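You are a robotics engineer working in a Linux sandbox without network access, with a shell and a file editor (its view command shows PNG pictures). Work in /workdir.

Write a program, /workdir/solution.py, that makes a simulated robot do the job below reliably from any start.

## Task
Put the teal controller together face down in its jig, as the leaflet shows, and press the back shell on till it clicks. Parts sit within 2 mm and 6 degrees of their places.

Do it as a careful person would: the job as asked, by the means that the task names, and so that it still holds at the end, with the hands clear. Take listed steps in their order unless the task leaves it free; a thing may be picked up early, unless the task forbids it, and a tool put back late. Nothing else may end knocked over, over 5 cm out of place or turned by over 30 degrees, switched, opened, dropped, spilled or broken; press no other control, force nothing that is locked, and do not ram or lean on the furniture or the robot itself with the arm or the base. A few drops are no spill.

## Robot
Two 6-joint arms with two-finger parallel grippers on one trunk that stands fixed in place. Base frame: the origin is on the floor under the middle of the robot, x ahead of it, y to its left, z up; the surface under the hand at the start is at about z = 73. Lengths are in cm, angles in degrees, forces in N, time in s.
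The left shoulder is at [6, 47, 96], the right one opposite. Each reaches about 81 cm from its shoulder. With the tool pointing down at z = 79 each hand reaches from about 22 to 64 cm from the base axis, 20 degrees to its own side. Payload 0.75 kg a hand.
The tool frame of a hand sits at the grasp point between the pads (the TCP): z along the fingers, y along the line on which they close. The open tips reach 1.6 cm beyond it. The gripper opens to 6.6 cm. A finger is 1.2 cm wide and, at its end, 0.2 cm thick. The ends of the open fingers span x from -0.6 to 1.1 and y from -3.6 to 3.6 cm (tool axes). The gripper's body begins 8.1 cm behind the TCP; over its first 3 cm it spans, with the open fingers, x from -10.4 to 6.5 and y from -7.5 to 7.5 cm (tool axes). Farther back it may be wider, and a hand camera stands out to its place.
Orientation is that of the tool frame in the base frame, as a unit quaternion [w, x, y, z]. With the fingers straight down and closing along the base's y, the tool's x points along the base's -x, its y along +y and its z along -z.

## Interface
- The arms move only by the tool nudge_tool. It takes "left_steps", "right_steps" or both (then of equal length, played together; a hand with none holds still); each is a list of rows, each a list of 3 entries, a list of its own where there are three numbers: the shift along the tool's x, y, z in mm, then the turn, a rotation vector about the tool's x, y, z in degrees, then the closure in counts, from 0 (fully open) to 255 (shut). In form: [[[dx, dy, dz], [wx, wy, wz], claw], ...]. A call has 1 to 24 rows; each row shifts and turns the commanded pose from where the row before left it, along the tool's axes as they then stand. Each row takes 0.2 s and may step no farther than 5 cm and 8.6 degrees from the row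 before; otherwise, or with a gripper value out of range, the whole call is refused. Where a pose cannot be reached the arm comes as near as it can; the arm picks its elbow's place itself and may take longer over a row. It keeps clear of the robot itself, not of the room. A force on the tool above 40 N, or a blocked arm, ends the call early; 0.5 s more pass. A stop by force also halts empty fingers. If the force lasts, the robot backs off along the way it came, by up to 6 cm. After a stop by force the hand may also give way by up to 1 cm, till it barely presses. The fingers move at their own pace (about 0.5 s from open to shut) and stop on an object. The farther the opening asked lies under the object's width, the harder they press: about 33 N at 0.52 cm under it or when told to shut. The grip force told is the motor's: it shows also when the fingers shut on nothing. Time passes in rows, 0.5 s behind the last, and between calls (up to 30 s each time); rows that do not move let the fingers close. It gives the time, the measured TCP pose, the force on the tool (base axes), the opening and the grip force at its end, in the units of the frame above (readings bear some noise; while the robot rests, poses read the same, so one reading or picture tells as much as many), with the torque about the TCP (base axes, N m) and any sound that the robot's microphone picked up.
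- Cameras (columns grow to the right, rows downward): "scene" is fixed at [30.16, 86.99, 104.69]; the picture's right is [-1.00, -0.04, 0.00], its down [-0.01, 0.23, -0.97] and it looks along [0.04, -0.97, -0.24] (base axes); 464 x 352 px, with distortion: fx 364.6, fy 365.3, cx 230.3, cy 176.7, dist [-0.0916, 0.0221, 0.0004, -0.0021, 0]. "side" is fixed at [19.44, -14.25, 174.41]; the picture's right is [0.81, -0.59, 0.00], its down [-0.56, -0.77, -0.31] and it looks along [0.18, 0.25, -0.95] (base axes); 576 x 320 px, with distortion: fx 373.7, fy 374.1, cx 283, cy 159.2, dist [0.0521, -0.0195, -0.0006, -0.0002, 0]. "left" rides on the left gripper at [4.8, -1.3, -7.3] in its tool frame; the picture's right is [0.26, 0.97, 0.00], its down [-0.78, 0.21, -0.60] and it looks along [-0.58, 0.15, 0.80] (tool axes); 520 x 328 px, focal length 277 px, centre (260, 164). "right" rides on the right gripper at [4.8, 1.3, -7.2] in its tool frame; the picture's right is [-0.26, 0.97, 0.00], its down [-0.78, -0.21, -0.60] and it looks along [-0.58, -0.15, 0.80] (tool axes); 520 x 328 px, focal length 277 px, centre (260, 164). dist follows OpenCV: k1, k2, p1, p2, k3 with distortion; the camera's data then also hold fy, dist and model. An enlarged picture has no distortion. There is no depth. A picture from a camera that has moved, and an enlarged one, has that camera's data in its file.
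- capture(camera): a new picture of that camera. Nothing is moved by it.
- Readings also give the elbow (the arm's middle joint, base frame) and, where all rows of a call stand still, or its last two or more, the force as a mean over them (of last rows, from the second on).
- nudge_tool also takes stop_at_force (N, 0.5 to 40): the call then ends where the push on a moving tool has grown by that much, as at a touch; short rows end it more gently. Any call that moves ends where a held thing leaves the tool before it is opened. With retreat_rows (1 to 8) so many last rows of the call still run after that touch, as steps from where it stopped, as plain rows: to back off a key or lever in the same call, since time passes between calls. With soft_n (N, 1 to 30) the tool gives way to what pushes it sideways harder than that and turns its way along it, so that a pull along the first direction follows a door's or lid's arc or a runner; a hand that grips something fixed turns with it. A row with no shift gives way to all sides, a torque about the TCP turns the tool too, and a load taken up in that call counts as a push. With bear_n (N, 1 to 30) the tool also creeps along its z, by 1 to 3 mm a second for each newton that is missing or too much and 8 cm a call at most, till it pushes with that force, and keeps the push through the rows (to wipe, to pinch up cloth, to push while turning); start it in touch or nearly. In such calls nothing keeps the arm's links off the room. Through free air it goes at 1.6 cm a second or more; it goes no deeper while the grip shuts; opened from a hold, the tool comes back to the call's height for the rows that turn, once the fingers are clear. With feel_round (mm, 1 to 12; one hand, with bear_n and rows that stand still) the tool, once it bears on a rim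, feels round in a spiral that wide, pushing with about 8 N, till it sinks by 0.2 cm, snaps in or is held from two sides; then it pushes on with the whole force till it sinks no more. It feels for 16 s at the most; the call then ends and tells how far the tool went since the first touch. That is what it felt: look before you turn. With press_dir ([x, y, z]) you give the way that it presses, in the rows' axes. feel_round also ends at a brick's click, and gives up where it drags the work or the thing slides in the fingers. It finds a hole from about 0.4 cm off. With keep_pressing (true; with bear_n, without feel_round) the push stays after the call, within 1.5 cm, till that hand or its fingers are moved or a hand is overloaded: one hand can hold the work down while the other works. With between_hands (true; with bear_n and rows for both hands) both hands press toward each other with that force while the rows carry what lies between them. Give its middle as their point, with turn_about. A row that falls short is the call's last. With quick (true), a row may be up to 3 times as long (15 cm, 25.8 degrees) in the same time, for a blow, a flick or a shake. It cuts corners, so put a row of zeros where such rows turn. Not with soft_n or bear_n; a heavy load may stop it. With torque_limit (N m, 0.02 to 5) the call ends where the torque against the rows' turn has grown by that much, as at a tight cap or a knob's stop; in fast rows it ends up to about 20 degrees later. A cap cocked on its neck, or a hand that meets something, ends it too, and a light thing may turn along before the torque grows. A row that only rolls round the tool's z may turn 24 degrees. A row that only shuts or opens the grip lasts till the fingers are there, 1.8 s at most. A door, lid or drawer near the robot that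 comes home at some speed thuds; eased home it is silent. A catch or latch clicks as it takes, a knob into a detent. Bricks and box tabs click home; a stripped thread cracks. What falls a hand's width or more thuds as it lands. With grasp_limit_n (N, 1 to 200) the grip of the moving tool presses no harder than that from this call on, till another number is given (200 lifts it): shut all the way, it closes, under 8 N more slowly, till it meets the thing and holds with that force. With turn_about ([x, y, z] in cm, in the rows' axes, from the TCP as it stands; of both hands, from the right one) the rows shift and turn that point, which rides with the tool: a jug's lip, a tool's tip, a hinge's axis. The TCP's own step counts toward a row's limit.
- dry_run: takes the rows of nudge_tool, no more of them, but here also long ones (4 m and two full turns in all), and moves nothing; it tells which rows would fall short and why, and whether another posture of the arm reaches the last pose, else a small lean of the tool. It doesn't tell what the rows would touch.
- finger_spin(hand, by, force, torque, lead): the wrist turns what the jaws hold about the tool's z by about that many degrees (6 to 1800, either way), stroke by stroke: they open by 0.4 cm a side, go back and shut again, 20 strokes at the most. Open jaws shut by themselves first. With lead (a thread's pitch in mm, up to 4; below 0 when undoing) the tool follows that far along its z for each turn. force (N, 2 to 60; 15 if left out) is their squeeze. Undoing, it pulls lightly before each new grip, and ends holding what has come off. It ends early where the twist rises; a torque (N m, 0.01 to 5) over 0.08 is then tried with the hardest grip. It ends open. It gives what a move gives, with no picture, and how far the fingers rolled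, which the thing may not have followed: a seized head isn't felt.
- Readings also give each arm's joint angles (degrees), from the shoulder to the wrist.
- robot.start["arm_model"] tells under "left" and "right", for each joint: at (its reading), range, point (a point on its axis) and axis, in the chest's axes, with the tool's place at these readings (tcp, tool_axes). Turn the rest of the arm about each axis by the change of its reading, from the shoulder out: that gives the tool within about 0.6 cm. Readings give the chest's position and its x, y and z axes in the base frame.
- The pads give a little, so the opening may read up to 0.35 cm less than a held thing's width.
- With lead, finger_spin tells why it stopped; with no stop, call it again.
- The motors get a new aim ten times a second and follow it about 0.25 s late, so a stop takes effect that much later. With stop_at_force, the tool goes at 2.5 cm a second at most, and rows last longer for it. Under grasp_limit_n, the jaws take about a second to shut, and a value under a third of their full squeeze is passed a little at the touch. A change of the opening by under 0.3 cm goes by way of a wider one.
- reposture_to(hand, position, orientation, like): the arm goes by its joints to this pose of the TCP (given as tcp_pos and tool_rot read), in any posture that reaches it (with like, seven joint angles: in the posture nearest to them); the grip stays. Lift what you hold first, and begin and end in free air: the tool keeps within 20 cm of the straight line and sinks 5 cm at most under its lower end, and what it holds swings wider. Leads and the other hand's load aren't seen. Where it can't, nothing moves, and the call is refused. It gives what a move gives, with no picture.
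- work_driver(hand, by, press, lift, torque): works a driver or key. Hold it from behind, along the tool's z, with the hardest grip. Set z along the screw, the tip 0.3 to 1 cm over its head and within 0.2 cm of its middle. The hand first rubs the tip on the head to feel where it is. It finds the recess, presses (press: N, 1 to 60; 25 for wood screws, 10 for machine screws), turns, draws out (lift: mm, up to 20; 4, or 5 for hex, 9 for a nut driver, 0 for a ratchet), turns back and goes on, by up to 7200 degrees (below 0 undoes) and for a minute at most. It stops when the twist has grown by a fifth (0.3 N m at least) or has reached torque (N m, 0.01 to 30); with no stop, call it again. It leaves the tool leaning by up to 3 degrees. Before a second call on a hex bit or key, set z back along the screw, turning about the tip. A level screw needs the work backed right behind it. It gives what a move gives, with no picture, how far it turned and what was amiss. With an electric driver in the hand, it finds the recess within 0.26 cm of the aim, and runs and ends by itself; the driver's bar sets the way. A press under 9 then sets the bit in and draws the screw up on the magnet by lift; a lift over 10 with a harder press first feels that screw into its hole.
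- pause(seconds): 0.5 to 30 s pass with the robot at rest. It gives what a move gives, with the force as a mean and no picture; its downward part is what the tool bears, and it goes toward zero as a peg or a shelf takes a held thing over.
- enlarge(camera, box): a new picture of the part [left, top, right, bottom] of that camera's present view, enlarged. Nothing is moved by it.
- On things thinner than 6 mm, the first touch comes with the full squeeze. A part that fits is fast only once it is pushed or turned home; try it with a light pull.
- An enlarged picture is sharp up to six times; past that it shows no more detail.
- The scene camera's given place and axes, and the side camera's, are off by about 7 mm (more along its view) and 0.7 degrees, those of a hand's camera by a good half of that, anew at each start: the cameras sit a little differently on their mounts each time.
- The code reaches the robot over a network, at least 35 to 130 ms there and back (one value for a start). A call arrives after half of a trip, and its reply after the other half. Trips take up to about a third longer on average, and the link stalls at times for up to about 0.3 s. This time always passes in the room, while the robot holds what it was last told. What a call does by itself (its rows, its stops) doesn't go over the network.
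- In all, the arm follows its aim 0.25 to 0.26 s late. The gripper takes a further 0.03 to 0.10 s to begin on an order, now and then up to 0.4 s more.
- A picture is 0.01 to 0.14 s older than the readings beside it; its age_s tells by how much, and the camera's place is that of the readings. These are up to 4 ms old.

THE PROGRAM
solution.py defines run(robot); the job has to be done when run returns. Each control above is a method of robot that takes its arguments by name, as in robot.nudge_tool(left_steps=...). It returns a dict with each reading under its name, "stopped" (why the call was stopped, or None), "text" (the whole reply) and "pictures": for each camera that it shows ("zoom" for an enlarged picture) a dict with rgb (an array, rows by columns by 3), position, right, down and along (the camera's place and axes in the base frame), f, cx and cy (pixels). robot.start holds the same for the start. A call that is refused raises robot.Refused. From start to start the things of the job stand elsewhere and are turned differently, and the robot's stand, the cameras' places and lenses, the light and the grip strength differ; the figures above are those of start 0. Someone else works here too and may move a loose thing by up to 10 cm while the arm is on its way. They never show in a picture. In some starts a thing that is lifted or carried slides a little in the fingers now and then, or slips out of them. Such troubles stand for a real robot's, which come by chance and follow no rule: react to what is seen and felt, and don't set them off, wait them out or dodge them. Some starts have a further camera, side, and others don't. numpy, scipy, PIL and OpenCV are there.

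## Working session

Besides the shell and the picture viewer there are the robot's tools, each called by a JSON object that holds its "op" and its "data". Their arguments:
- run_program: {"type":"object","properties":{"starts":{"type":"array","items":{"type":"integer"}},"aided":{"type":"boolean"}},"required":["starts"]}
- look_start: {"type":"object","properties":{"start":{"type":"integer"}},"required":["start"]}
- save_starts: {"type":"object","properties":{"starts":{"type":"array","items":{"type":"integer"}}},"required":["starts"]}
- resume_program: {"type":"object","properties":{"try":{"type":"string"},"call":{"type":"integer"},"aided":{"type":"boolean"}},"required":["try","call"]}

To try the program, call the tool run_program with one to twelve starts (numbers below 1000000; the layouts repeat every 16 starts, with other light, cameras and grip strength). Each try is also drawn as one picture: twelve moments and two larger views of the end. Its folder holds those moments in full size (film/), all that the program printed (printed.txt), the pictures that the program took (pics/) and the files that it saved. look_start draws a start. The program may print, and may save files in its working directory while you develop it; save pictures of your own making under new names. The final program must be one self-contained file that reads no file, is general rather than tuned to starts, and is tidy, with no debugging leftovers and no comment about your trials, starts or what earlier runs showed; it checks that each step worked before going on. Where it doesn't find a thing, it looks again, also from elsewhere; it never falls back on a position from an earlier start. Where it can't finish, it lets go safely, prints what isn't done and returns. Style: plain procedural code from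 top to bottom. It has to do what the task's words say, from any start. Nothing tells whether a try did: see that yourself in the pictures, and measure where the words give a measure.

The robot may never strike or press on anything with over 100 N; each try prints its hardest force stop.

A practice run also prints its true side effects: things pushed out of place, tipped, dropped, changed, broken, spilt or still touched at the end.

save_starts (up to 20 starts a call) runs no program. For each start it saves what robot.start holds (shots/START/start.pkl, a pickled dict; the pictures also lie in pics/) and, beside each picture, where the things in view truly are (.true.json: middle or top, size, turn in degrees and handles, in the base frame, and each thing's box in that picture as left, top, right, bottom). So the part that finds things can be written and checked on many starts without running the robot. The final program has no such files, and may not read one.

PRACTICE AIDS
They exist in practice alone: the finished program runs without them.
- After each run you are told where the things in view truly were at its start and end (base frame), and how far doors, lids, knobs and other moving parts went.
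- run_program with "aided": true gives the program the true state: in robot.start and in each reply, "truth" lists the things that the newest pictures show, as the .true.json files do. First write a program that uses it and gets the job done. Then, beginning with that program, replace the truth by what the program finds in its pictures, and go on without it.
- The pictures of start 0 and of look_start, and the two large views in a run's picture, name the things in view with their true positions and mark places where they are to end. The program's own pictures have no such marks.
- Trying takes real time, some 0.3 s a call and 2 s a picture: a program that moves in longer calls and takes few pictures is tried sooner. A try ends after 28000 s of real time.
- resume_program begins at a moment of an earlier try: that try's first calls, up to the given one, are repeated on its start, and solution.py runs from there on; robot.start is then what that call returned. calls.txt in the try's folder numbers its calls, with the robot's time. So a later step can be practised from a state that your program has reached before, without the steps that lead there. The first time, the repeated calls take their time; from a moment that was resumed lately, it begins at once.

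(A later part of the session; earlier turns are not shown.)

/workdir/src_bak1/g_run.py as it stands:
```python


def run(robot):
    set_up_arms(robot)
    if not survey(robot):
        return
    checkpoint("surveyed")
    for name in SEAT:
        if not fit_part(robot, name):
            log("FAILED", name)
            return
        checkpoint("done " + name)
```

```bash
cd /workdir && cat src/e_find.py src/g_run.py
```

```text
# ---------------------------------------------------------------- finding things

STATIONS = ((28, 8, 19), (31, 32, 16), (34, 21, 10), (41, 33, 4), (39, 8, 5), (45, 8, -10), (50, 30, -12))
FIELD = np.array([48, 0, 74.5])
LEAFLET_WIDTH = 42


def corners(name, T, margin=0):
    a, b, height = MODEL[name]["size"]
    return apply(T, np.r_[at(box(0, 0, a + margin, b + margin), 0), at(box(0, 0, a + margin, b + margin), height)])


def centre(name, T):
    return apply(T, [0, 0, MODEL[name]["size"][2] / 2])


def turned(name, T, by=180, step=None):
    """The pose T turned about the upright through the thing's middle, by up to so many degrees either way."""
    m, c = MODEL[name], centre(name, T)
    by = min(by, (m["period"] if tilt_of(T) % 170 < 10 else 360) / 2)
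    angles = np.linspace(-by, by, 2 * int(np.ceil(by / (step or min(15, 30 / m["size"][0])))) + 1)
    return [pose(c, (0, 0, a)) @ pose(-c) @ T for a in angles]


def silhouette(view, T, solids):
    mask = np.zeros((HEIGHT, WIDTH), np.uint8)
    for shape, bottom, top in solids:
        u = pixels(view, apply(T, np.r_[at(shape, bottom), at(shape, top)])) - .5
        cv2.fillConvexPoly(mask, cv2.convexHull(np.round(u * 8).astype(np.int32)), 1, shift=3)
    return mask > 0


def align_cross(view, T):
    """The key's pose T in the camera's frame, turned till its cross covers what is dark under its disc."""
    poses = [T @ flat(0, 0, 0, angle) for angle in np.arange(-45, 45, 2.5)]
    masks = np.array([silhouette(view, G, [(box(0, 0, 1.2, .4), 0, 1.05), (box(0, 0, .4, 1.2), 0, 1.05)]) for G in poses])
    zone = masks.any(0) & ~masks.all(0) & ~silhouette(view, T, [(circle(0, 0, 1.5), 1.05, 1.2)]) & (view["free"] > 0)
    if zone.sum() < 300:
        return T
    light, masks = np.log(view["image"].max(2)[zone] + 12), masks[:, zone]
    return poses[(masks @ (light - light.mean()) / (masks.std(1) + 1e-3)).argmin()]


def recognise(view, name, hypotheses, reach, covers=()):
    """Looks for the thing in a view. hypotheses: (guessed poses, slack of the fit, handicap).

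    Returns what was found, the best first: dicts of quality, pose and the details of the fit.
    """
    m, cam = MODEL[name], camera(view)
    cell = .16 if m["size"][0] > 3 or reach > 4 else .08
    middle = apply(hypotheses[0][0][0], [0, 0, m["face"]])
    top, found = top_view([view], middle, [reach + norm(m["size"]) + 1.5] * 2, cell), []
    for guesses, slack, handicap in hypotheses:
        starts = [T for _, T in scan(top, m, guesses, (reach, reach), keep=1 if handicap else 3)]
        for guess in starts + [guesses[len(guesses) // 2]] * (not handicap):
            T = fit(view, m, inv(cam) @ guess, slack, cell * 1.5, covers)[0]
            if name == "key" and tilt_of(guess) < 45 and slack[5] > 5:
                T = align_cross(view, T)
            T, seen, share, information = fit(view, m, T, slack, .06, covers)
            paint = paint_match(view, m, T, covers)
            quality = seen + .15 * np.clip(paint, 0, .6) - handicap - max(.45 - share, 0)
            found.append(dict(quality=quality, pose=cam @ T, seen=seen, paint=paint, share=share, information=information))
    return sorted(found, key=lambda f: -f["quality"])


def glance(robot, hand, name, hypotheses, reach, least=.72, points=None):
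    """Takes a close picture of where the thing is thought to be. Returns what was found there, or None."""
    guesses = hypotheses[0][0]
    view = snap(robot, hand, corners(name, guesses[len(guesses) // 2], reach * .7) if points is None else points)
    if ARM[hand]["load"] not in (None, name):
        hide_load(view)
    covers = [] if name in ("jig", ARM[hand]["load"]) else [("jig", inv(camera(view)) @ PLACE["jig"])]
    found = recognise(view, name, hypotheses, reach, covers)
    if not found or found[0]["quality"] < least:
        return None
    best = dict(found[0], view=view)
    if name in RINGS:       # glare and shadow may take a button's colour away, but they give it no other
        plain = all(paint_match(view, MODEL[other], inv(camera(view)) @ best["pose"]) < .3 for other in RINGS if other not in (name, "white"))
        suits = plain if name == "white" else best["paint"] > 0 or plain and best["seen"] > .78 and STATUS[name] != "lost"
    else:
        suits = best["paint"] > 0 or best["seen"] > .78
    return best if suits or name == ARM[hand]["load"] else None


def stations(robot, hand):
    """Takes the hand over its half of the table, halting at each station."""
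    make_room(robot, hand)
    s = 1 if hand == "left" else -1
    for x, y, lean in STATIONS:
        travel(robot, hand, flat(x, s * y, 98, -s * 15) @ DOWN @ pose(v=(0, lean, 0)), claw=0)
        yield snap(robot, hand)


def fit_mount(hand, views):
    """Finds how the camera sits from the fingers, which alone stay dark in all views."""
    view = dict(views[0], image=np.max([v["image"] for v in views], 0), free=np.ones((HEIGHT, WIDTH), np.uint8))
    m, slack = fingers_model(np.median([v["opening"] for v in views])), [.5, .5, .5, .5, .5, .5]
    fits = [fit(view, m, pose(shift) @ inv(nominal_mount(hand)), slack, .2)
            for shift in itertools.product((-.6, -.2, .2, .6), (-.6, -.2, .2, .6), (-.4, .4))]
    T, _, _, information = max(fits, key=lambda f: f[1])
    note_sighting(view, None, T, information)


def find_mat(views):
    """Lays the ground from the views and balances their colours on the mat's grey."""
    top = top_view(views, FIELD - [0, 0, 1.2], (38, 66), .4)
    mat = scan(top, MAT, [flat(FIELD[0], 0, MAT_TOP, yaw) for yaw in np.arange(-100, -79, 1.5)], (14, 24))[0][1]
    xs = np.arange(-45, 45, .5)
    j, i = ((apply(mat, [[x, y, 0] for x in xs for y in (19, 20, 21)])[:, :2] - top["corner"]) / top["cell"]).astype(int).T
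    wood = top["maps"][8 + COLOURS.index("wood")]
    wood = wood[np.clip(i, 0, wood.shape[0] - 1), np.clip(j, 0, wood.shape[1] - 1)].reshape(-1, 3).mean(1)
    width = int(LEAFLET_WIDTH / .5)
    first = np.convolve(wood, np.ones(width), "valid").argmin()
    lay_ground(mat, (xs[first] - 2, xs[first + width - 1] + 2))
    P = apply(mat, [[x, y, 0] for x in range(-32, 33, 2) for y in range(-12, 13, 2)])
    for hand in {view["hand"] for view in views}:
        greys = []
        for view in [v for v in views if v["hand"] == hand]:
            C = apply(inv(camera(view)), P)
            j, i = pixels(view, C[in_sight(view, C, ())]).astype(int).T
            greys += list(view["image"][i, j] + 1)
        tint = np.median(greys / np.mean(greys, 1, keepdims=True), 0)
        ARM[hand]["balance"] = (1 / tint).astype(np.float32)


def sight_jig(robot, hand, count=6):
    """Looks at the jig from postures that differ as much as they can, calibrating after each."""
    make_room(robot, hand)
    visited, slack = [], [2, 2, 2, 4, 4, 5]
    for _ in range(count + 3):
        tools, q, cost = viewpoints(hand, centre("jig", PLACE["jig"]), (24, 30, 40, 50), (5, 20, 35, 50))
        far = norm(tools[:, :3, 3] - PLACE["jig"][:3, 3], axis=1)
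        cost = cost + far / 5 + abs((tools[:, :3, 0] @ PLACE["jig"][:3, 0])) * 2 + np.maximum(40 - q[:, 4], 0) / 3
        if visited:
            cost -= np.min([norm((q - v) * [2, 1, 1, 1, 1.5, .4], axis=1) for v in visited], 0) / 12
        else:
            cost += norm(q - ARM[hand]["q"], axis=1) / 40
        travel(robot, hand, tools[cost.argmin()])
        visited.append(ARM[hand]["q"])
        known = sum(s[0] == hand and s[2] is not None for s in SIGHTINGS)
        found = None
        for reach, spin in ((2.5, 8), (12, 90))[known < 1:]:
            found = found or glance(robot, hand, "jig", [(turned("jig", PLACE["jig"], spin), slack, 0)], reach, least=.62)
        if found:
            note_landmark("jig", found)
            calibrate(3)
            PLACE["jig"] = SPOTS[SIGHTINGS[-1][2]][0]
            if known + 1 == count:
                return True
    return False


def note_landmark(name, found):
    """Notes a sighting; the thing gets a new spot if it isn't where it was seen before."""
    view, T = found["view"], found["pose"]
    known = sum(s[0] == view["hand"] and s[2] is not None for s in SIGHTINGS)
    earlier = [k for k, spot in enumerate(SPOTS) if spot[2] == name]
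    if earlier:
        T = nearest_twin(name, T, SPOTS[earlier[-1]][0])
    if not earlier or norm((T - SPOTS[earlier[-1]][0])[:2, 3]) > max(1.5, 10 / (1 + known)):
        SPOTS.append([T, MAT_TOP + .9 * (name in ("sheet", "board")), name])
        earlier = [len(SPOTS) - 1]
    change = adjoint(inv(found["pose"]) @ T)
    note_sighting(view, earlier[-1], inv(camera(view)) @ T, change.T @ found["information"] @ change)


def survey(robot):
    """Calibrates both arms and finds where everything lies."""
    lay_ground(flat(43, 0, MAT_TOP, -90))
    ROOM["margin"] = 7
    views = []
    for hand in HANDS:
        views += stations(robot, hand)
        fit_mount(hand, views[-len(STATIONS):])
    calibrate()
    find_mat(views)
    guesses = turned("jig", flat(*FIELD[:2], MAT_TOP, -90), step=5)
    PLACE["jig"] = max((f for hand in HANDS for f in scan(top_view([v for v in views if v["hand"] == hand], FIELD, (32, 50), .3),
                                                          MODEL["jig"], guesses, (20, 38))), key=lambda f: f[0])[1]
    if not all([sight_jig(robot, hand) for hand in HANDS[::-1]]):
        return False
    find_mat(views)
    middle = np.r_[ROOM["mat"][:2, 3], FIELD[2]]
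    top, taken = top_view(views, middle, (29, 49), .2), []
    for name, m in MODEL.items():
        guess = flat(*middle[:2], MAT_TOP + .9 * (name in ("sheet", "board")), -90)
        found = scan(top, m, turned(name, guess), (18.5, 38.5), taken)
        taken += [(name, T) for _, T in found]
        PLACE.setdefault(name, found[0][1] if found else guess)
        STATUS[name] = "loose" if found else "lost"
    PLACE["jig"] = min(twins("jig", PLACE["jig"]), key=lambda T: T[1, 0])
    ROOM["margin"] = 1.2
    return True


def is_small(name):
    return MODEL[name]["size"][0] < 3


def levelled(name, T):
    x, y, z = apply(T, [0, 0, MODEL[name]["face"]])
    return flat(x, y, z - MODEL[name]["face"], yaw_of(T))


def ways_to_lie(name, T):
    """Hypotheses for a thing that may lie anyhow with its middle about where it is in T."""
    c, own = centre(name, T), pose((0, 0, -MODEL[name]["size"][2] / 2))
    ways = [(turned(name, pose(c) @ own), [.5, .5, .8, 3, 3, 10], 0)]
    yaws, spin = (0, 90, 180, 270), 45
    if name in RINGS:
        tips = [(0, tilt, 0) for tilt in (30, 82, 180)]
    elif is_small(name):
        tips = [(25, 0, 0), (0, 25, 0)] + ([(17, 17, 0), (180, 0, 0)] if name == "key" else [(-25, 0, 0), (0, -25, 0)])
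        tips += [(90, 0, 0)] * (name == "motor")
    else:
        tips, spin = [(0, 0, 0), (18, 0, 0), (-18, 0, 0), (0, 8, 0), (0, -8, 0)], 15
        yaws = yaw_of(T) + np.arange(0, MODEL[name]["period"], 180)
    for tip, yaw in itertools.product(tips, yaws):
        ways.append((turned(name, flat(*c, yaw) @ pose(v=tip) @ own, spin), [.5, .5, .8, 15, 15, 15], .03))
    return ways


def examine(robot, hand, name, T, reach=1.5, least=.7):
    """Looks closely for a loose thing near the pose T and notes how it lies. Returns whether it is there."""
    slack = [.5, .5, .5, 2, 2, 8] if tilt_of(T) < 5 else [.5, .5, .5, 10, 10, 10]
    found = glance(robot, hand, name, [(turned(name, T, 45 if name == "key" else 12), slack, 0)], reach)
    if not found or found["quality"] < .84 and name != "jig":
        found = glance(robot, hand, name, ways_to_lie(name, found["pose"] if found else T), reach, .7) or found
    if found and found["quality"] > least:
        T = levelled(name, found["pose"]) if is_small(name) and tilt_of(found["pose"]) < 7 else found["pose"]
        PLACE[name], STATUS[name] = nearest_twin(name, T, PLACE[name]), "loose"
        return True
    return False


def look_aslant(robot, hand, point, avoid=()):
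    """Takes the hand to where the point shows from close by and from the side, away from the eyes in avoid."""
    tools, q, cost = viewpoints(hand, point, (20, 24, 30), (35, 45), .15)
    eyes = (tools @ mount(hand))[:, :3, 3]
    cost = cost + norm(eyes - point, axis=1) / 4 + norm(q - ARM[hand]["q"], axis=1) / 20
    for eye in avoid:
        cost = cost + np.maximum(14 - norm(eyes - eye, axis=1), 0)
    travel(robot, hand, tools[cost.argmin()], claw=0)


def look_from_afar(robot, hand, point, avoid=()):
    """Takes the hand to where the point and its surroundings show, away from the eyes in avoid. Returns the view."""
    make_room(robot, hand)
    tools, q, cost = viewpoints(hand, point, (26, 34, 44), (5, 20, 35, 50))
    eyes = (tools @ mount(hand))[:, :3, 3]
    cost = cost + norm(eyes - point, axis=1) / 6 + norm((eyes - point)[:, :2], axis=1) / 8 + norm(q - ARM[hand]["q"], axis=1) / 40
    for eye in avoid:
        cost = cost + np.maximum(16 - norm(eyes - eye, axis=1), 0)
    travel(robot, hand, tools[cost.argmin()], claw=0)
    return snap(robot, hand)


def free_hand_for(point):
    return min(HANDS, key=lambda hand: norm(point - SHOULDER[hand]) + 999 * bool(ARM[hand]["load"]))


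def grounded(name, T, eye):
    """The pose T, slid along the line of sight till the thing rests on what is under it."""
    heights = obstacles(name)[0]
    for _ in range(3):
        skin, ray = apply(T, MODEL[name]["skin"]), centre(name, T) - eye
        T = pose(ray * (np.median(heights[cells_of(skin)]) - skin[:, 2].min()) / ray[2]) @ T
    return T


def search(robot, name):
    """Looks for a thing that isn't where it was: from two sides nearby, then over the whole table."""
    m, eyes = MODEL[name], []
    STATUS[name] = "lost"
    for attempt in range(3):
        middle, reach = np.r_[PLACE[name][:2, 3], MAT_TOP + m["face"]], np.array([13, 13])
        hand = free_hand_for(middle)
        if attempt < 2:
            views = [look_from_afar(robot, hand, middle, eyes)]
            eyes.append(camera(views[0])[:3, 3])
        else:
            views = [view for hand in HANDS if not ARM[hand]["load"] for view in stations(robot, hand)]
            middle[:2], reach = ROOM["mat"][:2, 3], np.array([22, 44])
        top = top_view(views, middle, reach + 10, .16 if attempt < 2 else .2)
        taken = [(other, T) for other, T in PLACE.items() if STATUS[other] != "lost" and is_small(name) and is_small(other)]
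        for _, T in scan(top, m, turned(name, flat(*middle[:2], MAT_TOP)), reach, taken, 3):
            T = grounded(name, T, top["eye"])
            log("candidate", name, T[:3, 3])
            if attempt == 2:
                hand = free_hand_for(T[:3, 3])
                look_from_afar(robot, hand, T[:3, 3])
            if examine(robot, hand, name, T, least=.82 - .05 * attempt):
                return True
    return False


# ---------------------------------------------------------------- the job

def recover(robot):
    """Gets the hands into free air after a mishap."""
    for hand, arm in ARM.items():
        if arm["troubled"]:
            arm["troubled"] = False
            lift(robot, hand, 2.5)


def fetch(robot, name):
    """Takes a loose part a step toward its seat. Returns False where it can't be got at."""
    if (name == "front" or np.isinf(least_cost(name, goal_of(name), fitting(name)))) and shift_jig(robot):
        return True
    cost, hand, grip, start, stop = plan_move(name)
    log("PLAN", name, "%.1f" % cost, hand, grip and "lean %.0f" % (np.arcsin(grip["pose"][2, 0]) / RAD), grip and grip["width"], stop if stop is None else stop[:2, 3])
    if np.isinf(cost):
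        return shove(robot, name)
    grip["cost"] += .5      # so that another try, if one is needed, goes a little otherwise
    if pick(robot, hand, name, grip, start) and stop is not None:
        put_down(robot, hand, name)
    return True


def next_step(robot, name):
    """Does what the part's present state calls for. Returns False where nothing more can be done."""
    recover(robot)
    for hand in HANDS:
        if ARM[hand]["load"]:
            if not insert(robot, hand, name):
                put_down(robot, hand, name)
            return True
    if STATUS["jig"] == "lost":
        return search(robot, "jig")
    if STATUS[name] == "laid":
        check_seat(robot, name)
        return True
    return search(robot, name) if STATUS[name] == "lost" else fetch(robot, name)


def fit_part(robot, name):
    """Gets one part into its seat. Returns whether it sits there."""
    for _ in range(30):
        try:
            if STATUS[name] == "fitted" or not next_step(robot, name):
                break
        except Mishap:
            pass
    return STATUS[name] == "fitted"


def press_home(robot):
    """Presses the back shell down: in the middle, and at its ends if it hasn't clicked yet. Returns whether it has."""
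    for x in (0, 4, -4):
        try:
            recover(robot)
            press(robot, apply(goal_of("back"), [x, 0, 1.7]), 20)
        except Mishap:
            pass
        if CLICKS:
            return True
    return False


def assemble(robot):
    """Does the job. Returns what isn't done, or None."""
    if not survey(robot):
        return "the jig wasn't found, so nothing is put together"
    checkpoint("surveyed")
    return carry_on(robot)


def carry_on(robot):
    for name in SEAT:
        if not fit_part(robot, name):
            return "not fitted: " + ", ".join(part for part in SEAT if part not in FITTED)
        checkpoint("done " + name)
    for _ in range(3):
        if press_home(robot):
            return None
        take_off_jig("back", "loose")
        if not fit_part(robot, "back"):
            break
    return "the back shell hasn't clicked home"


def clear_hands(robot):
    """Puts down whatever is still held and takes both hands away."""
    for _ in range(3):
        try:
            recover(robot)
            for hand in HANDS:
                if ARM[hand]["load"]:
                    put_down(robot, hand, ARM[hand]["load"])
                park(robot, hand)
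            return
        except Mishap:
            pass


def run(robot):
    set_up_arms(robot)
    undone = assemble(robot)
    clear_hands(robot)
    print("Not done: " + undone if undone else "The controller is put together and its back shell has clicked home.")
```

```bash
cd /workdir && cat src/f_handle.py
```

```text
# ---------------------------------------------------------------- handling

def widest_opening(name, tool, width):
    heights = obstacles(name)[1]
    for extra in (1.6, 1.1):
        opening = min(width + extra, FULL_OPEN)
        if clearance(tool, finger_points(opening), heights) > 0:
            return opening
    return min(width + .7, FULL_OPEN)


def approach(robot, hand, name, grip, start):
    """Brings the open fingers round the thing. Returns False where it turns out to lie otherwise than planned."""
    spin = pose(v=turn_of(PLACE[name][:3, :3].T @ start[:3, :3]))

    def tool():
        T = PLACE[name] @ spin
        is_round = name in RINGS or name == "key"
        return T @ flat(0, 0, 0, twist(inv(T) @ start)[5] * is_round) @ grip["pose"]

    make_room(robot, hand)
    planned = tool()
    travel(robot, hand, raised(planned, HOVER), claw_for(widest_opening(name, planned, grip["width"])))
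    if not examine(robot, hand, name, PLACE[name]):
        STATUS[name] = "lost"
        return False
    change = twist(inv(planned) @ tool())
    if norm(change[:3]) > 2 or norm(change[3:]) > 12 or np.isinf(strain(hand, tool())):
        log("lies otherwise", change)
        return False
    tips = apply(tool(), finger_points(grip["width"]))[:, 2].min()
    top = apply(PLACE[name], MODEL[name]["skin"])[:, 2].max()
    settle(robot, hand, raised(tool(), np.clip(top - tips, 0, 1.3) + .3), (.3, .15, .3, 2.5), PINCH)
    if not examine(robot, hand, name, PLACE[name], .6):
        lift(robot, hand, HOVER)
        return False
    settled = settle(robot, hand, tool(), (.12, .05 if name in RINGS else .1, .07, 2), PINCH)
    if name in ("sheet", "board") and clearance(tool(), finger_points(grip["width"]), ROOM["ground"]) < .1:
        sink(robot, hand, .4)
    return settled


def check_load(robot, hand):
    """Looks how the hand's load sits in the fingers, and notes that. Returns whether it showed there."""
    arm = ARM[hand]
    name, tool = arm["load"], tool_at(hand)
    pinched = apply(inv(arm["gripped"]), PINCH)

    def look(angles, slack, reach):
        poses = [tool @ pose(PINCH, (0, angle, 0)) @ pose(-np.array(PINCH)) @ arm["held"] for angle in angles]
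        found = glance(robot, hand, name, [(turned(name, T, 4), slack, .04 * (len(poses) > 1)) for T in poses], reach, .6)
        return found if found and abs(apply(inv(tool) @ found["pose"], pinched)[1]) < .35 else None

    tilt = .4 if name in RINGS or name == "motor" else 2
    found = look([0], [.2, .2, .2, tilt, tilt, 6], .3)
    if not found or found["quality"] < .8 and not is_small(name):
        found = max(found, look([0, -13, 13, -26, 26, -40, 40], [.5, .5, .5, 6, 6, 10], 1.2), key=lambda f: f["quality"] if f else 0)
    if found:
        held = inv(tool_at(hand, found["view"]["q"])) @ found["pose"]
        if is_small(name):      # a picture tells the distance of a small thing less well than the grip did
            ray = (PINCH - mount(hand)[:3, 3]) / norm(PINCH - mount(hand)[:3, 3])
            held = pose(-ray * np.clip(.7 * ray @ (apply(held, pinched) - PINCH), -.2, .2)) @ held
        log("held change", twist(inv(arm["held"]) @ held), "opening", arm["opening"])
        arm["held"] = held
    return bool(found)


def let_go(robot, hand, status="loose", rise=HOVER):
    """Opens the fingers a little and draws them off upward."""
    arm = ARM[hand]
    narrow = status == "laid" and arm["load"] in ("sheet", "board")     # wider fingers would wedge in the shell
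    note_release(hand, status)
    set_fingers(robot, hand, arm["opening"] + .34 if narrow else arm["width"] + .6)
    lift(robot, hand, rise)


def pick(robot, hand, name, grip, start):
    """Takes the thing up. Returns whether the hand holds it."""
    arm, before = ARM[hand], PLACE[name]
    askew = name == "back" and distance_to_seat(name) < 1.5
    if not approach(robot, hand, name, grip, start):
        return False
    if askew:       # the shell hides the jig, which was last seen together with it
        relative = twist(inv(before) @ PLACE["jig"])
        PLACE["jig"] = flat(*PLACE[name][:3, 3], yaw_of(PLACE[name])) @ flat(*relative[:3], yaw_of(inv(before) @ PLACE["jig"]))
    set_fingers(robot, hand, 0, grasp_limit_n=grip["squeeze"])
    held = nearest_twin(name, inv(tool_at(hand)) @ PLACE[name], inv(grip["pose"]))
    held[1, 3] = inv(grip["pose"])[1, 3]
    log("shut", arm["opening"], STATE["last"][hand + "_finger_force"], "grip error", twist(grip["pose"] @ held))
    arm.update(load=name, held=held, gripped=held, width=grip["width"])
    if name in ("sheet", "board") and abs(PLACE[name][2, 3] - MAT_TOP - .9) < .35 and distance_to_seat(name) > 8:
        np.maximum.at(ROOM["ground"], cells_of(apply(PLACE[name], MODEL[name]["skin"] * [1, .6, 0])), MAT_TOP + .9)
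    if abs(arm["opening"] - grip["width"] + .1) < .45:
        lift(robot, hand, 1.5)
        if check_load(robot, hand):
            return True
        lift(robot, hand, PLACE[name][2, 3] - (tool_at(hand) @ held)[2, 3])
    let_go(robot, hand)
    return False


def put_down(robot, hand, name):
    """Sets the held thing down where it can be taken up again in a better grip, or else where it was taken from."""
    arm = ARM[hand]
    lift(robot, hand, 1)
    grip = dict(pose=inv(arm["held"]) @ pose((0, 0, -1)), width=arm["width"], cost=0)
    stop = plan_stop(name, tool_at(hand) @ arm["held"], obstacles(), [grip], [hand])[4]
    log("STOP", stop if stop is None else stop[:3, 3])
    stop = on_ground(name, PLACE[name]) if stop is None else stop
    stop = twins(name, stop)[grip_costs(hand, name, stop, [grip], obstacles()).argmin()]
    travel(robot, hand, raised(stop, 2.5) @ inv(arm["held"]))
    check_load(robot, hand)
    settle(robot, hand, raised(stop, .5) @ inv(arm["held"]), (.4, .4, .2, 3), arm["held"][:3, 3])
    sink(robot, hand, .9)
    log("put down at", (tool_at(hand) @ arm["held"])[:3, 3])
    let_go(robot, hand)


def shove(robot, name):
    """Pushes a thing that no grip can take to where one can. Returns False where there is no way to."""
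    cost, hand, first, last, end = plan_shove(name)
    log("SHOVE", name, cost, hand)
    if not np.isfinite(cost):
        return False
    before = PLACE[name]
    make_room(robot, hand)
    travel(robot, hand, raised(first, HOVER), claw=250)
    examine(robot, hand, name, before)
    shift = pose(centre(name, PLACE[name]) - centre(name, before))
    settle(robot, hand, shift @ raised(first, .5), (.3, .3, .2, 3), TIP)
    settle(robot, hand, shift @ first, (.3, .3, .1, 3), TIP)
    follow(robot, hand, line(hand, tool_at(hand), shift @ last), .6)
    PLACE[name], STATUS[name] = shift @ end, "lost"
    follow(robot, hand, line(hand, tool_at(hand), pose((first - last)[:3, 3] / 5 + [0, 0, HOVER]) @ tool_at(hand)), 1)
    return True


def shift_jig(robot):
    """Slides the jig a little, by one of its posts, if its seats are hard to reach. Returns whether it set about it."""
    goal = handier_place()
    if goal is None:
        return False
    cost, hand, grip, start = best_move("jig", on_ground("jig", PLACE["jig"]), goal, obstacles("jig"), GRIPS["jig"])
    if np.isfinite(cost) and approach(robot, hand, "jig", grip, start):
        set_fingers(robot, hand, 0, grasp_limit_n=grip["squeeze"])
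        move = flat(*goal[:2, 3], 0, yaw_of(goal)) @ inv(flat(*PLACE["jig"][:2, 3], 0, yaw_of(PLACE["jig"])))
        before = tool_at(hand)
        follow(robot, hand, line(hand, before, move @ before), .5)
        PLACE["jig"] = tool_at(hand) @ inv(before) @ PLACE["jig"]
        set_fingers(robot, hand, grip["width"] + 1)
        lift(robot, hand, HOVER)
        look_aslant(robot, hand, centre("jig", PLACE["jig"]))
        if not examine(robot, hand, "jig", PLACE["jig"], 3):
            STATUS["jig"] = "lost"
        log("DRAGGED", twist(inv(goal) @ PLACE["jig"]))
    return np.isfinite(cost)


def distance_to_seat(name):
    return norm((PLACE[name] - goal_of(name))[:2, 3])


def vantage(hand, over):
    """A tool pose near over from which the jig shows past the hand's load, and the load not against its seat."""
    view = dict(wide_view(hand), opening=ARM[hand]["opening"])
    view["free"] = unhidden(view)
    hide_load(view)
    P = apply(PLACE["jig"], MODEL["jig"]["skin"][::97])
    shifts = np.array(list(itertools.product(range(-12, 13, 2), range(-12, 13, 2), (0, 2, 5))))
    shifts = shifts[norm(shifts[:, :2], axis=1) > 2.5]
    tools = np.array([pose(shift) @ over for shift in shifts])
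    share = np.array([in_sight(view, apply(inv(T @ mount(hand)), P), ()).mean() for T in tools])
    cost = strain(hand, tools) / 2 + norm(shifts, axis=1) / 2 + 40 * np.maximum(.55 - share, 0)
    return tools[(cost + 99 * (clearance(tools, hand_points(hand), obstacles()[2]) < 1)).argmin()]


def sight_jig_again(robot, hand, reach=2, spin=8):
    """Looks whether the jig stands about where it stood, and notes its pose."""
    found = glance(robot, hand, "jig", [(turned("jig", PLACE["jig"], spin), [.5, .5, .5, 1, 1, 3], 0)], reach, .55)
    if not found or found["seen"] < .67:
        return False
    log("jig change", twist(inv(PLACE["jig"]) @ found["pose"]))
    PLACE["jig"] = found["pose"]
    return True


def regain_jig(robot, hand):
    """Looks for the jig all round the place where it stood, past what the hand holds."""
    last, over = PLACE["jig"], raised(tool_at(hand), 6)
    for shift in at(np.r_[[[0, 0]], circle(0, 0, 7, 5)], 0):
        PLACE["jig"] = pose(shift) @ last
        travel(robot, hand, vantage(hand, over))
        if sight_jig_again(robot, hand, 12, 45):
            return True
    PLACE["jig"] = last
    return False


def sight_seat(robot, hand, name):
    """Refines the pose of what the held part goes into, from just above it. Returns whether it showed."""
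    view = snap(robot, hand, corners(name, goal_of(name), 2.5))
    hide_load(view)
    holder, T = SEAT[name][0], inv(camera(view)) @ PLACE["jig"]
    T, seen, share, _ = fit(view, MODEL["jig"], T, [.1, .1, .05, .2, .2, .5], .2)
    shown(view, MODEL["jig"], T, "seat change %s seen %.2f share %.2f" % (twist(inv(PLACE["jig"]) @ camera(view) @ T), seen, share))
    if is_small(name):
        own = dict(MODEL["jig"], edges=apply(FITTED[holder], MODEL[holder]["edges"]))
        T = fit(view, own, T, [.04, .04, .03, .2, .2, .4], .05)[0]
    if seen > .62:
        PLACE["jig"] = camera(view) @ T
    return seen > .62 or share < .03


def downhill(hand):
    """The way that the load goes, per degree, when only the shoulder lowers the arm."""
    return hand_jacobian(hand, ARM[hand]["held"][:3, 3] if ARM[hand]["load"] else TIP)[:3, 1]


def sink(robot, hand, depth):
    """Lowers the load by the shoulder alone, which stops at a light touch."""
    slide(robot, hand, np.array([0, -depth / downhill(hand)[2], 0, 0, 0, 0]), .5, free=False)


def rub(robot, hand, shift, radius, depth):
    """Circles the load about a point that lies shift (x, y) away, bearing down lightly as if to sink by depth."""
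    arm = ARM[hand]
    J = hand_jacobian(hand, arm["held"][:3, 3]) * [1, 0, 0, 1, 1, 1] * np.array([1, 1, .3, .05, .05, .1])[:, None]
    sideways = np.linalg.solve(J.T @ J + np.eye(6) * 1e-4, J.T)[:, :2]
    path = np.vstack([circle(*shift, radius, 8), circle(*shift, radius / 2, 4), shift]) @ sideways.T
    aims = arm["q"] + arm["sag"] + path + np.sign(np.diff(path, axis=0, prepend=0).round(3)) * DRAG
    send(robot, hand, aims + [0, DRAG[1] - depth / downhill(hand)[2], 0, 0, 0, 0])


def feel_in(robot, hand, name, spin):
    """Lowers the held part onto its seat, again and again till it goes in. Returns whether it did."""
    arm, (_, _, entry, inside, release) = ARM[hand], SEAT[name]
    point = arm["held"][:3, 3]

    def off():
        return (tool_at(hand) @ arm["held"] - goal_of(name))[:3, 3]

    def move_to(height, centring):
        shift = np.r_[-centring * off()[:2], height - off()[2], 0, 0, 0]
        slide(robot, hand, np.linalg.solve(hand_jacobian(hand, point), shift), .5, free=False)

    for dither in ((0, 0), (0, 0), (.12, 0), (-.12, 0), (0, .07), (0, -.07)):
        if not sight_seat(robot, hand, name):
            return False
        way, aside = downhill(hand), turn([0, 0, yaw_of(tool_at(hand))])[:, :2] @ dither
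        above = pose(way * .3 / way[2] + aside) @ raised(goal_of(name) @ spin, entry) @ inv(arm["held"])
        settle(robot, hand, above, (.06, .06, .12, 1.5 if is_small(name) else .6), point, way)
        log("before", off() - [0, 0, entry])
        sink(robot, hand, off()[2] - entry + .4)
        log("after", off() - [0, 0, entry], arm["force"])
        if off()[2] > entry - .12 and name != "key":
            rub(robot, hand, -off()[:2], .1, off()[2] - entry + .45)
            log("rubbed", off() - [0, 0, entry], arm["force"])
        for _ in range(2):
            if inside - .03 < off()[2] < entry - .1:
                move_to(min(release, inside - .15), .7)
                log("further", off() - [0, 0, entry], arm["force"])
        if off()[2] < inside and sight_seat(robot, hand, name) and off()[2] < inside + .05 and norm(off()[:2]) < .35:
            log("seen at", off() - [0, 0, entry])
            for _ in range(3):
                if off()[2] > release + .12 or off()[2] < release - .08 and name in ("sheet", "board"):
                    move_to(release, 0)
            log("down", off() - [0, 0, entry], arm["force"])
            return True
        sink(robot, hand, off()[2] - entry - .35)
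    return False


def hook_on(robot, hand, spin):
    """Sets the back shell down a little beyond its place with its far edge low, draws it against the tabs and levels it."""
    arm, goal, way = ARM[hand], goal_of("back") @ spin, downhill(hand)
    point, far = arm["held"][:3, 3], np.sign(goal[:3, :2].T @ (goal[:3, 3] - SHOULDER[hand]))

    def tool(x, y, roll, z=0):
        return goal @ pose((far[0] * x, far[1] * y, z), (-far[1] * roll, 0, 0)) @ inv(arm["held"])

    settle(robot, hand, pose(way * .35 / way[2]) @ tool(.2, .3, 3, .3), (.07, .1, .12, .7), point, way)
    log("above", twist(inv(goal) @ tool_at(hand) @ arm["held"]), far)
    sink(robot, hand, .6)
    log("sunk", twist(inv(goal) @ tool_at(hand) @ arm["held"]), arm["force"])
    CLICKS.clear()
    down = arm["sag"] + bearing(hand, point, [0, 0, -5])
    for stroke in ([(.2, 0, 3), (.2, -.3, 3), (.2, -.6, 3)], [(.2, -.6, 2), (.2, -.6, 1), (.2, -.5, 0)],
                   [(0, -.4, 0), (-.3, -.4, 0), (-.6, -.4, 0)], [(-.3, -.2, 0), (0, 0, 0)]):
        if not CLICKS:
            send(robot, hand, np.repeat([joints_for(hand, tool(*step)) + down for step in stroke], 2, 0))
            log("stroke", twist(inv(goal) @ tool_at(hand) @ arm["held"]), arm["force"])
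    send(robot, hand, [arm["q"] + arm["sag"]])
    return True


def insert(robot, hand, name):
    """Carries the held part to its seat and lets it go in there. Returns whether it did."""
    arm, (_, _, entry, _, release) = ARM[hand], SEAT[name]

    def tool(height):
        return raised(goal_of(name) @ spin, entry + height) @ inv(arm["held"])

    for _ in range(3):
        grip = dict(pose=inv(arm["held"]), width=arm["width"])
        cost = grip_costs(hand, name, raised(goal_of(name), release), [grip], obstacles())[:, 0]
        cost = np.minimum(cost, 50 + grip_costs(hand, name, goal_of(name), [grip])[:, 0])
        spin = twins(name, np.eye(4))[cost.argmin()]
        if np.isinf(cost.min()):
            return False
        if name != "back" or distance_to_seat(name) > 1.5:
            travel(robot, hand, vantage(hand, tool(2.5)))
            if not check_load(robot, hand):
                return False
            if not sight_jig_again(robot, hand):
                if not regain_jig(robot, hand):
                    STATUS["jig"] = "lost"
                    return False
                continue
        travel(robot, hand, tool(2))
        checkpoint("over " + name)
        settle(robot, hand, tool(.6), (.2, .2, .25, 2), arm["held"][:3, 3])
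        if hook_on(robot, hand, spin) if name == "back" else feel_in(robot, hand, name, spin):
            let_go(robot, hand, "laid", 2.5)
            return True
        lift(robot, hand, 2)
        if name in RINGS or name == "motor":    # it may have swung in the fingers, which pictures hardly show
            break
    return False


def sight_in_seat(robot, hand, name):
    """Finds the jig and then the part at its seat, from where the hand is. Returns the part's sighting or None."""
    seat = inv(PLACE["jig"]) @ nearest_twin(name, goal_of(name), PLACE[name])
    view, whole = snap(robot, hand, corners("jig", PLACE["jig"], 1)), joined(MODEL["jig"], MODEL[name], seat)
    own = dict(whole, edges=whole["edges"][:-len(MODEL[name]["edges"])])
    T, seen, share = max((fit(view, own, inv(camera(view)) @ PLACE["jig"] @ pose(shift), [.4, .4, .3, 1, 1, 2], .3)[:3]
                          for shift in at(np.r_[[[0, 0]], circle(0, 0, .4, 6)], 0)), key=lambda f: f[1])
    shown(view, own, T, "under %s seen %.2f share %.2f" % (twist(inv(PLACE["jig"]) @ camera(view) @ T), seen, share))
    if seen < .6:
        return None
    PLACE["jig"] = camera(view) @ T
    goal = PLACE["jig"] @ seat
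    amiss = [raised(goal, h) for h in (.3, .7)]
    if is_small(name):
        amiss += [raised(goal, SEAT[name][2] - .3) @ pose(v=tip) for tip in at(circle(0, 0, 28, 6), 0)]
    return glance(robot, hand, name, [(turned(name, goal, 3), [.1, .1, .05, .5, .5, 4], 0)]
                  + [([T], [.2, .2, .3, 8, 8, 4], .04) for T in amiss], .4, .6)


def check_seat(robot, name):
    """Looks whether the part sits right, from a second side if in doubt; if so it becomes a part of the jig."""
    hand, eyes = min(HANDS, key=lambda hand: norm((tool_at(hand) - PLACE["jig"])[:3, 3])), []
    for _ in range(2):
        look_aslant(robot, hand, (centre(name, goal_of(name)) + centre("jig", PLACE["jig"])) / 2, eyes)
        eyes.append((tool_at(hand) @ mount(hand))[:3, 3])
        found = sight_in_seat(robot, hand, name)
        if not found:
            continue
        # Distance is the least sure part of a sighting, so the part is slid along the line of sight to its seat's height.
        PLACE[name], ray = found["pose"], centre(name, found["pose"]) - eyes[-1]
        goal = nearest_twin(name, goal_of(name), PLACE[name])
        high = (inv(goal) @ PLACE[name])[2, 3]
        miss = twist(inv(goal) @ pose(-ray * high / ray[2]) @ PLACE[name])
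        log("SEATED", name, miss, "%.2f" % high, STATE["truth"].get(name, {}).get("foot_top_z"), STATE["truth"].get(name, {}).get("tilt"))
        if found["seen"] > .72 and norm(miss[:2]) < (.22 if is_small(name) else .3) and abs(high) < .35 and norm(miss[3:5]) < 4 + 3 * (name == "back"):
            seat = inv(PLACE["jig"]) @ goal
            return fix_on_jig(name, seat @ flat(*miss[:2], 0, miss[5]) if name in ("sheet", "board") else seat)
    STATUS[name] = "loose" if found else "lost"


def fix_on_jig(name, seat):
    FITTED[name], STATUS[name], MODEL["jig"] = seat, "fitted", joined(MODEL["jig"], MODEL[name], seat)
    del PLACE[name]


def take_off_jig(name, status):
    """Makes a part count as a thing of its own again."""
    PLACE[name], STATUS[name], MODEL["jig"] = goal_of(name), status, jig_model()
    del FITTED[name]
    for other in list(FITTED)[1:]:
        MODEL["jig"] = joined(MODEL["jig"], MODEL[other], FITTED[other])


def press(robot, point, force):
    """Presses on a point from above with shut fingers."""
    tools = fingertip_poses(point)
    costs = [strain(hand, tools) + strain(hand, raised(tools, HOVER)) / 4 + 30 * (1 + tools[:, 2, 2])
             + norm(joints_for(hand, tools) - ARM[hand]["q"], axis=1) / 100 for hand in HANDS]
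    k, best = np.unravel_index(np.nan_to_num(costs, nan=np.inf).argmin(), (2, len(tools)))
    hand, tool, arm = HANDS[k], tools[best], ARM[HANDS[k]]
    make_room(robot, hand)
    travel(robot, hand, raised(tool, 2), claw=250)
    settle(robot, hand, raised(tool, .5), (.3, .3, .2, 3), TIP)
    sink(robot, hand, .9)
    for share in (.3, .7, 1, 0):
        send(robot, hand, [arm["q"] + arm["sag"] + bearing(hand, TIP, [0, 0, -force * share])], .5, give=9)
        log("PRESS", share * force, apply(tool_at(hand), TIP) - point, arm["force"])
    lift(robot, hand, HOVER)
```

```bash
cd /workdir && cat harness.py; cat sumry.py; cat brief.sh; cat chk.sh; cat ed.py
```

```text
# development harness: exec'd after the sources, logs to files
import pickle,time,traceback,os
LOG=open('log.txt','w',buffering=1)
STATE=dict(t=0,n=0,truth={},calls=0,views=[])
TRUE={'controller jig':'jig','front shell':'front','main board':'board','rubber key sheet':'sheet','back shell':'back','pouch battery':'battery','vibration motor':'motor','direction key':'key',
 **{c+' pad button':c for c in RINGS}}
np.set_printoptions(precision=2,suppress=True,linewidth=200)
def log(*a): print('%6.1f c%d'%(STATE['t'],STATE['calls']),*a,file=LOG)
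class Spy:
    def __init__(s,r): s.r=r; s.start=r.start; s.Refused=r.Refused; s.see(r.start)
    def see(s,d):
        STATE['t']=d.get('time_s',STATE['t'])
        for t in d.get('truth') or []: STATE['truth'][TRUE.get(t['name'],t['name'])]=t
    def __getattr__(s,k):
        f=getattr(s.r,k)
        def g(**kw):
            d=f(**kw); s.see(d); STATE['calls']+=1
            if d.get('stopped'): log('STOPPED',d['stopped'])
            for l in d.get('text','').split('\n'):
                if 'sound' in l.lower() or 'heard' in l or 'click' in l or 'thud' in l: log('SOUND',l)
            STATE['last']=d
            return d
        return g
def draw(view,items):
    im=(255*(np.clip(view['image'],0,255)/255)**.7).astype('u1')[...,::-1].copy()
    for m,T,col in items:
        m=MODEL[m] if isinstance(m,str) else m
        P,_=edge_points(m,inv(T)[:3,3],max(4*norm(T[:3,3])/view['f'],.02))
        for u in pixels(view,apply(T,P)):
            if 0<=u[0]<im.shape[1] and 0<=u[1]<im.shape[0]: im[int(u[1]),int(u[0])]=col
    return im
def slim(v): return {**{k:x for k,x in v.items() if k not in('colours','image','free')},'image':v['image'].astype('u1')}
def true_err(name,T):
    t=STATE['truth'].get(name)
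    if not t: return ''
    return 'err %s yaw %.1f tilt(true) %s'%(centre(name,T)[:2]-t['centre'][:2],wrap(yaw_of(T)-t['yaw'],MODEL[name]['period'] or 1e-9),t['tilt'])+' z %.2f'%(T[2,3]-t['foot_top_z'][0])
os.makedirs('o',exist_ok=True)
_recognise=recognise
def recognise(view,name,hypotheses,reach,covers=(),**kw):
    t=time.time(); f=_recognise(view,name,hypotheses,reach,covers,**kw); n=STATE['n']=STATE['n']+1
    im=draw(view,[(name,inv(camera(view))@x['pose'],(0,255,255)) for x in f[:1]])
    cv2.putText(im,'%d %s %.2f'%(n,name,f[0]['quality'] if f else 0),(3,322),0,.5,(0,255,0),1); cv2.imwrite('o/%03d.jpg'%n,im)
    pickle.dump(dict(view=slim(view),name=name,hyp=hypotheses,reach=reach,covers=covers,kw=kw,cal={h:ARM[h]['cal'] for h in HANDS},bal={h:ARM[h]['balance'] for h in HANDS},fitted=dict(FITTED),held={h:(ARM[h]['load'],ARM[h].get('held')) for h in HANDS},found=f,truth=STATE['truth'].get(name)),open('o/%03d.pkl'%n,'wb'))
    if f: x=f[0]; log('see#%d'%n,name,view['hand'][0],'r%.1f q %.2f seen %.2f paint %.2f share %.2f next %.2f'%(reach,x['quality'],x['seen'],x['paint'],x['share'],f[1]['quality'] if len(f)>1 else 0),x['pose'][:3,3],'yaw %.1f tilt %.1f'%(yaw_of(x['pose']),tilt_of(x['pose'])),'' if ARM[view['hand']]['load'] else true_err(name,x['pose']),'%.1fs'%(time.time()-t))
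    else: log('see#%d'%n,name,'nothing')
    return f
_find_mat=find_mat
def find_mat(views):
    t=time.time(); _find_mat(views)
    pickle.dump(dict(views=[slim(v) for v in views],cal={h:ARM[h]['cal'] for h in HANDS},sightings=SIGHTINGS,spots=SPOTS,truth=STATE['truth']),open('survey.pkl','wb'))
    log('mat',ROOM['mat'][:2,3],yaw_of(ROOM['mat']),STATE['truth'].get('project mat',{}).get('centre'),[ARM[h]['balance'] for h in HANDS],'%.1fs'%(time.time()-t))
_survey=survey
def survey(robot):
    r=_survey(robot)
    for h in HANDS: log('cal',h,ARM[h]['cal'])
    for n,T in PLACE.items(): log('found',n,T[:3,3],'%.0f'%yaw_of(T),true_err(n,T))
    return r
_take=take_readings
def take_readings(reply):
    _take(reply)
    for h in HANDS:
        a=ARM[h]
        if 'aim' in a and abs(a['aim']-a['q']).max()>STATE.get('devlim',3.5) or 'short' in reply.get('text',''):
            log('DEVIATE',h,'aim',a.get('aim'),'q',a['q'],[l for l in reply['text'].split('\n') if 'short' in l])
_follow=follow
def follow(robot,hand,path,*a,**k):
    if STATE.get('paths'): log('path',hand,ARM[hand]['q'],'\n',np.array(path).round(0))
    return _follow(robot,hand,path,*a,**k)

def checkpoint(label):
    log('CHECKPOINT',label)
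    pickle.dump(dict(ARM=ARM,STATUS=STATUS,PLACE=PLACE,ROOM=ROOM,FITTED=FITTED,jig=MODEL['jig'],calls=STATE['calls'],label=label),open('cp%d.pkl'%STATE['calls'],'wb'))
def restore(robot,f):
    d=pickle.load(open(f,'rb'))
    for k in ('ARM','PLACE','ROOM','FITTED'): globals()[k].clear(); globals()[k].update(d[k])
    STATUS.update(d.get('STATUS') or {n:'fitted' if n in FITTED and n!='jig' else 'loose' for n in MODEL})
    for a in ARM.values(): a.setdefault('troubled',False)
    MODEL['jig']=d['jig']; STATE['calls']=d['calls']
_run=run
def run(robot):
    robot=Spy(robot)
    try: (experiment if 'experiment' in globals() else _run)(robot)
    except Exception: log('CRASH',traceback.format_exc()); print('CRASH')
    log('END')

TRACE=[]
def trace(show,*a):
    if show is None: TRACE.append(a); return
    if show:
        for a in TRACE: print('   #',*a,file=LOG)
    TRACE.clear()
def shown(view,m,T,text):
    n=STATE['n']=STATE['n']+1; im=draw(view,[(m,T,(0,255,255))]); cv2.putText(im,'%d seat'%n,(3,322),0,.5,(0,255,0),1); cv2.imwrite('o/%03d.jpg'%n,im)
    pickle.dump(dict(view=slim(view),T=T,fitted=dict(FITTED),cal={h:ARM[h]['cal'] for h in HANDS},held={h:(ARM[h]['load'],ARM[h].get('held')) for h in HANDS}),open('o/%03d.pkl'%n,'wb'))
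    log('see#%d'%n,text)
import sys,re,glob
# one line per run: time, parts done, notable events
for d in sys.argv[1:]:
    L=open(d+'/log.txt').read().split('\n'); out=[]; 
    for l in L:
        m=re.match(r'\s*([\d.]+) c(\d+) (.*)',l)
        if not m: continue
        t,c,x=m.groups(); w=x.split()
        if x.startswith('CHECKPOINT done'): out.append('|')
        elif x.startswith('CHECKPOINT surv'): out.append('sv%d|'%float(t))
        elif w[0]=='PLAN': out.append(w[1][:3]+('*' if x.endswith(']') else ''))
        elif w[0]=='before': out.append('.')
        elif w[0]=='rubbed': out.append('r')
        elif w[0]=='above': out.append('h')
        elif w[0] in('SLIPPED','CRASH','SHOVE','DRAGGED','unsettled','BLOCKED'): out.append(f' {w[0]}@{c} ')
        elif w[0]=='STOPPED' and 'left the tool' not in x: out.append(f' STOP@{c} ')
        elif w[0]=='SOUND': out.append(f'<{w[-1]}>')
        elif w[0]=='candidate': out.append('?')
        elif w[0]=='SEATED': out.append('s')
        elif x.startswith('lies otherwise'): out.append('~')
        elif x.startswith('PRESS 20'): out.append('P')
        elif w[0]=='END': out.append(' END%d c%s'%(float(t),c))
    print(d.split('/')[-1],''.join(out))
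#!/bin/bash
# brief.sh rundir from-pattern : very compact log
sed -n "/${2:-surveyed}/,\$p" $1/log.txt | grep -v '^   #\|holder change\|CHECKPOINT over\|settled [0-9] ' | sed 's/^ *[0-9.]* c/c/; s/ next.*\] yaw/ yaw/; s/ [0-9]\.[0-9]s$//; s/ tilt(true) 0//; s/\([^0-9]\)0\./\1./g; s/\[ */[/g; s/ *\]/]/g; s/see#/#/; s/ share / sh /; s/ paint / p /; s/ seen / s /; s/ None//; s/ opening / o /' | tr -s ' ' | cut -c1-${3:-120}
#!/bin/bash
# undefined-name check
cd /workdir; cat src/[a-y]_*.py > /tmp/all.py; python3 - <<'P'
import ast,builtins
src=open('/tmp/all.py').read(); t=ast.parse(src)
defined=set(dir(builtins))|{'log','trace','shown','checkpoint','STATE'}
for n in ast.walk(t):
    if isinstance(n,(ast.FunctionDef,ast.ClassDef)): defined.add(n.name)
    if isinstance(n,ast.Name) and not isinstance(n.ctx,ast.Load): defined.add(n.id)
    if isinstance(n,ast.arg): defined.add(n.arg)
    if isinstance(n,ast.alias): defined.add(n.asname or n.name)
    if isinstance(n,ast.ExceptHandler) and n.name: defined.add(n.name)
used={n.id for n in ast.walk(t) if isinstance(n,ast.Name) and isinstance(n.ctx,ast.Load)}
print('undefined',used-defined)
top={n.name for n in t.body if isinstance(n,ast.FunctionDef)}
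print('unused',top-used-{'run'})
for f in t.body:
    if isinstance(f,ast.FunctionDef):
        loc={n.id for n in ast.walk(f) if isinstance(n,ast.Name) and not isinstance(n.ctx,ast.Load)}|{n.arg for n in ast.walk(f) if isinstance(n,ast.arg)}
        called={n.func.id for n in ast.walk(f) if isinstance(n,ast.Call) and isinstance(n.func,ast.Name)}
        if loc&top&called: print('shadow',f.name,loc&top&called)
P
def sub(f,a,b,n=1):
    s=open(f).read(); assert s.count(a)>=1,(f,a); open(f,'w').write(s.replace(a,b,n))
def between(f,a,b,new):
    s=open(f).read(); i=s.index(a); j=s.index(b,i+1) if b else len(s); open(f,'w').write(s[:i]+new+s[j:])
A,B,C,D,E_,F,G,H=['/workdir/src/'+f+'.py' for f in 'a_motion b_models c_vision d_plan e_find f_handle g_run'.split()]+['/workdir/harness.py']
```

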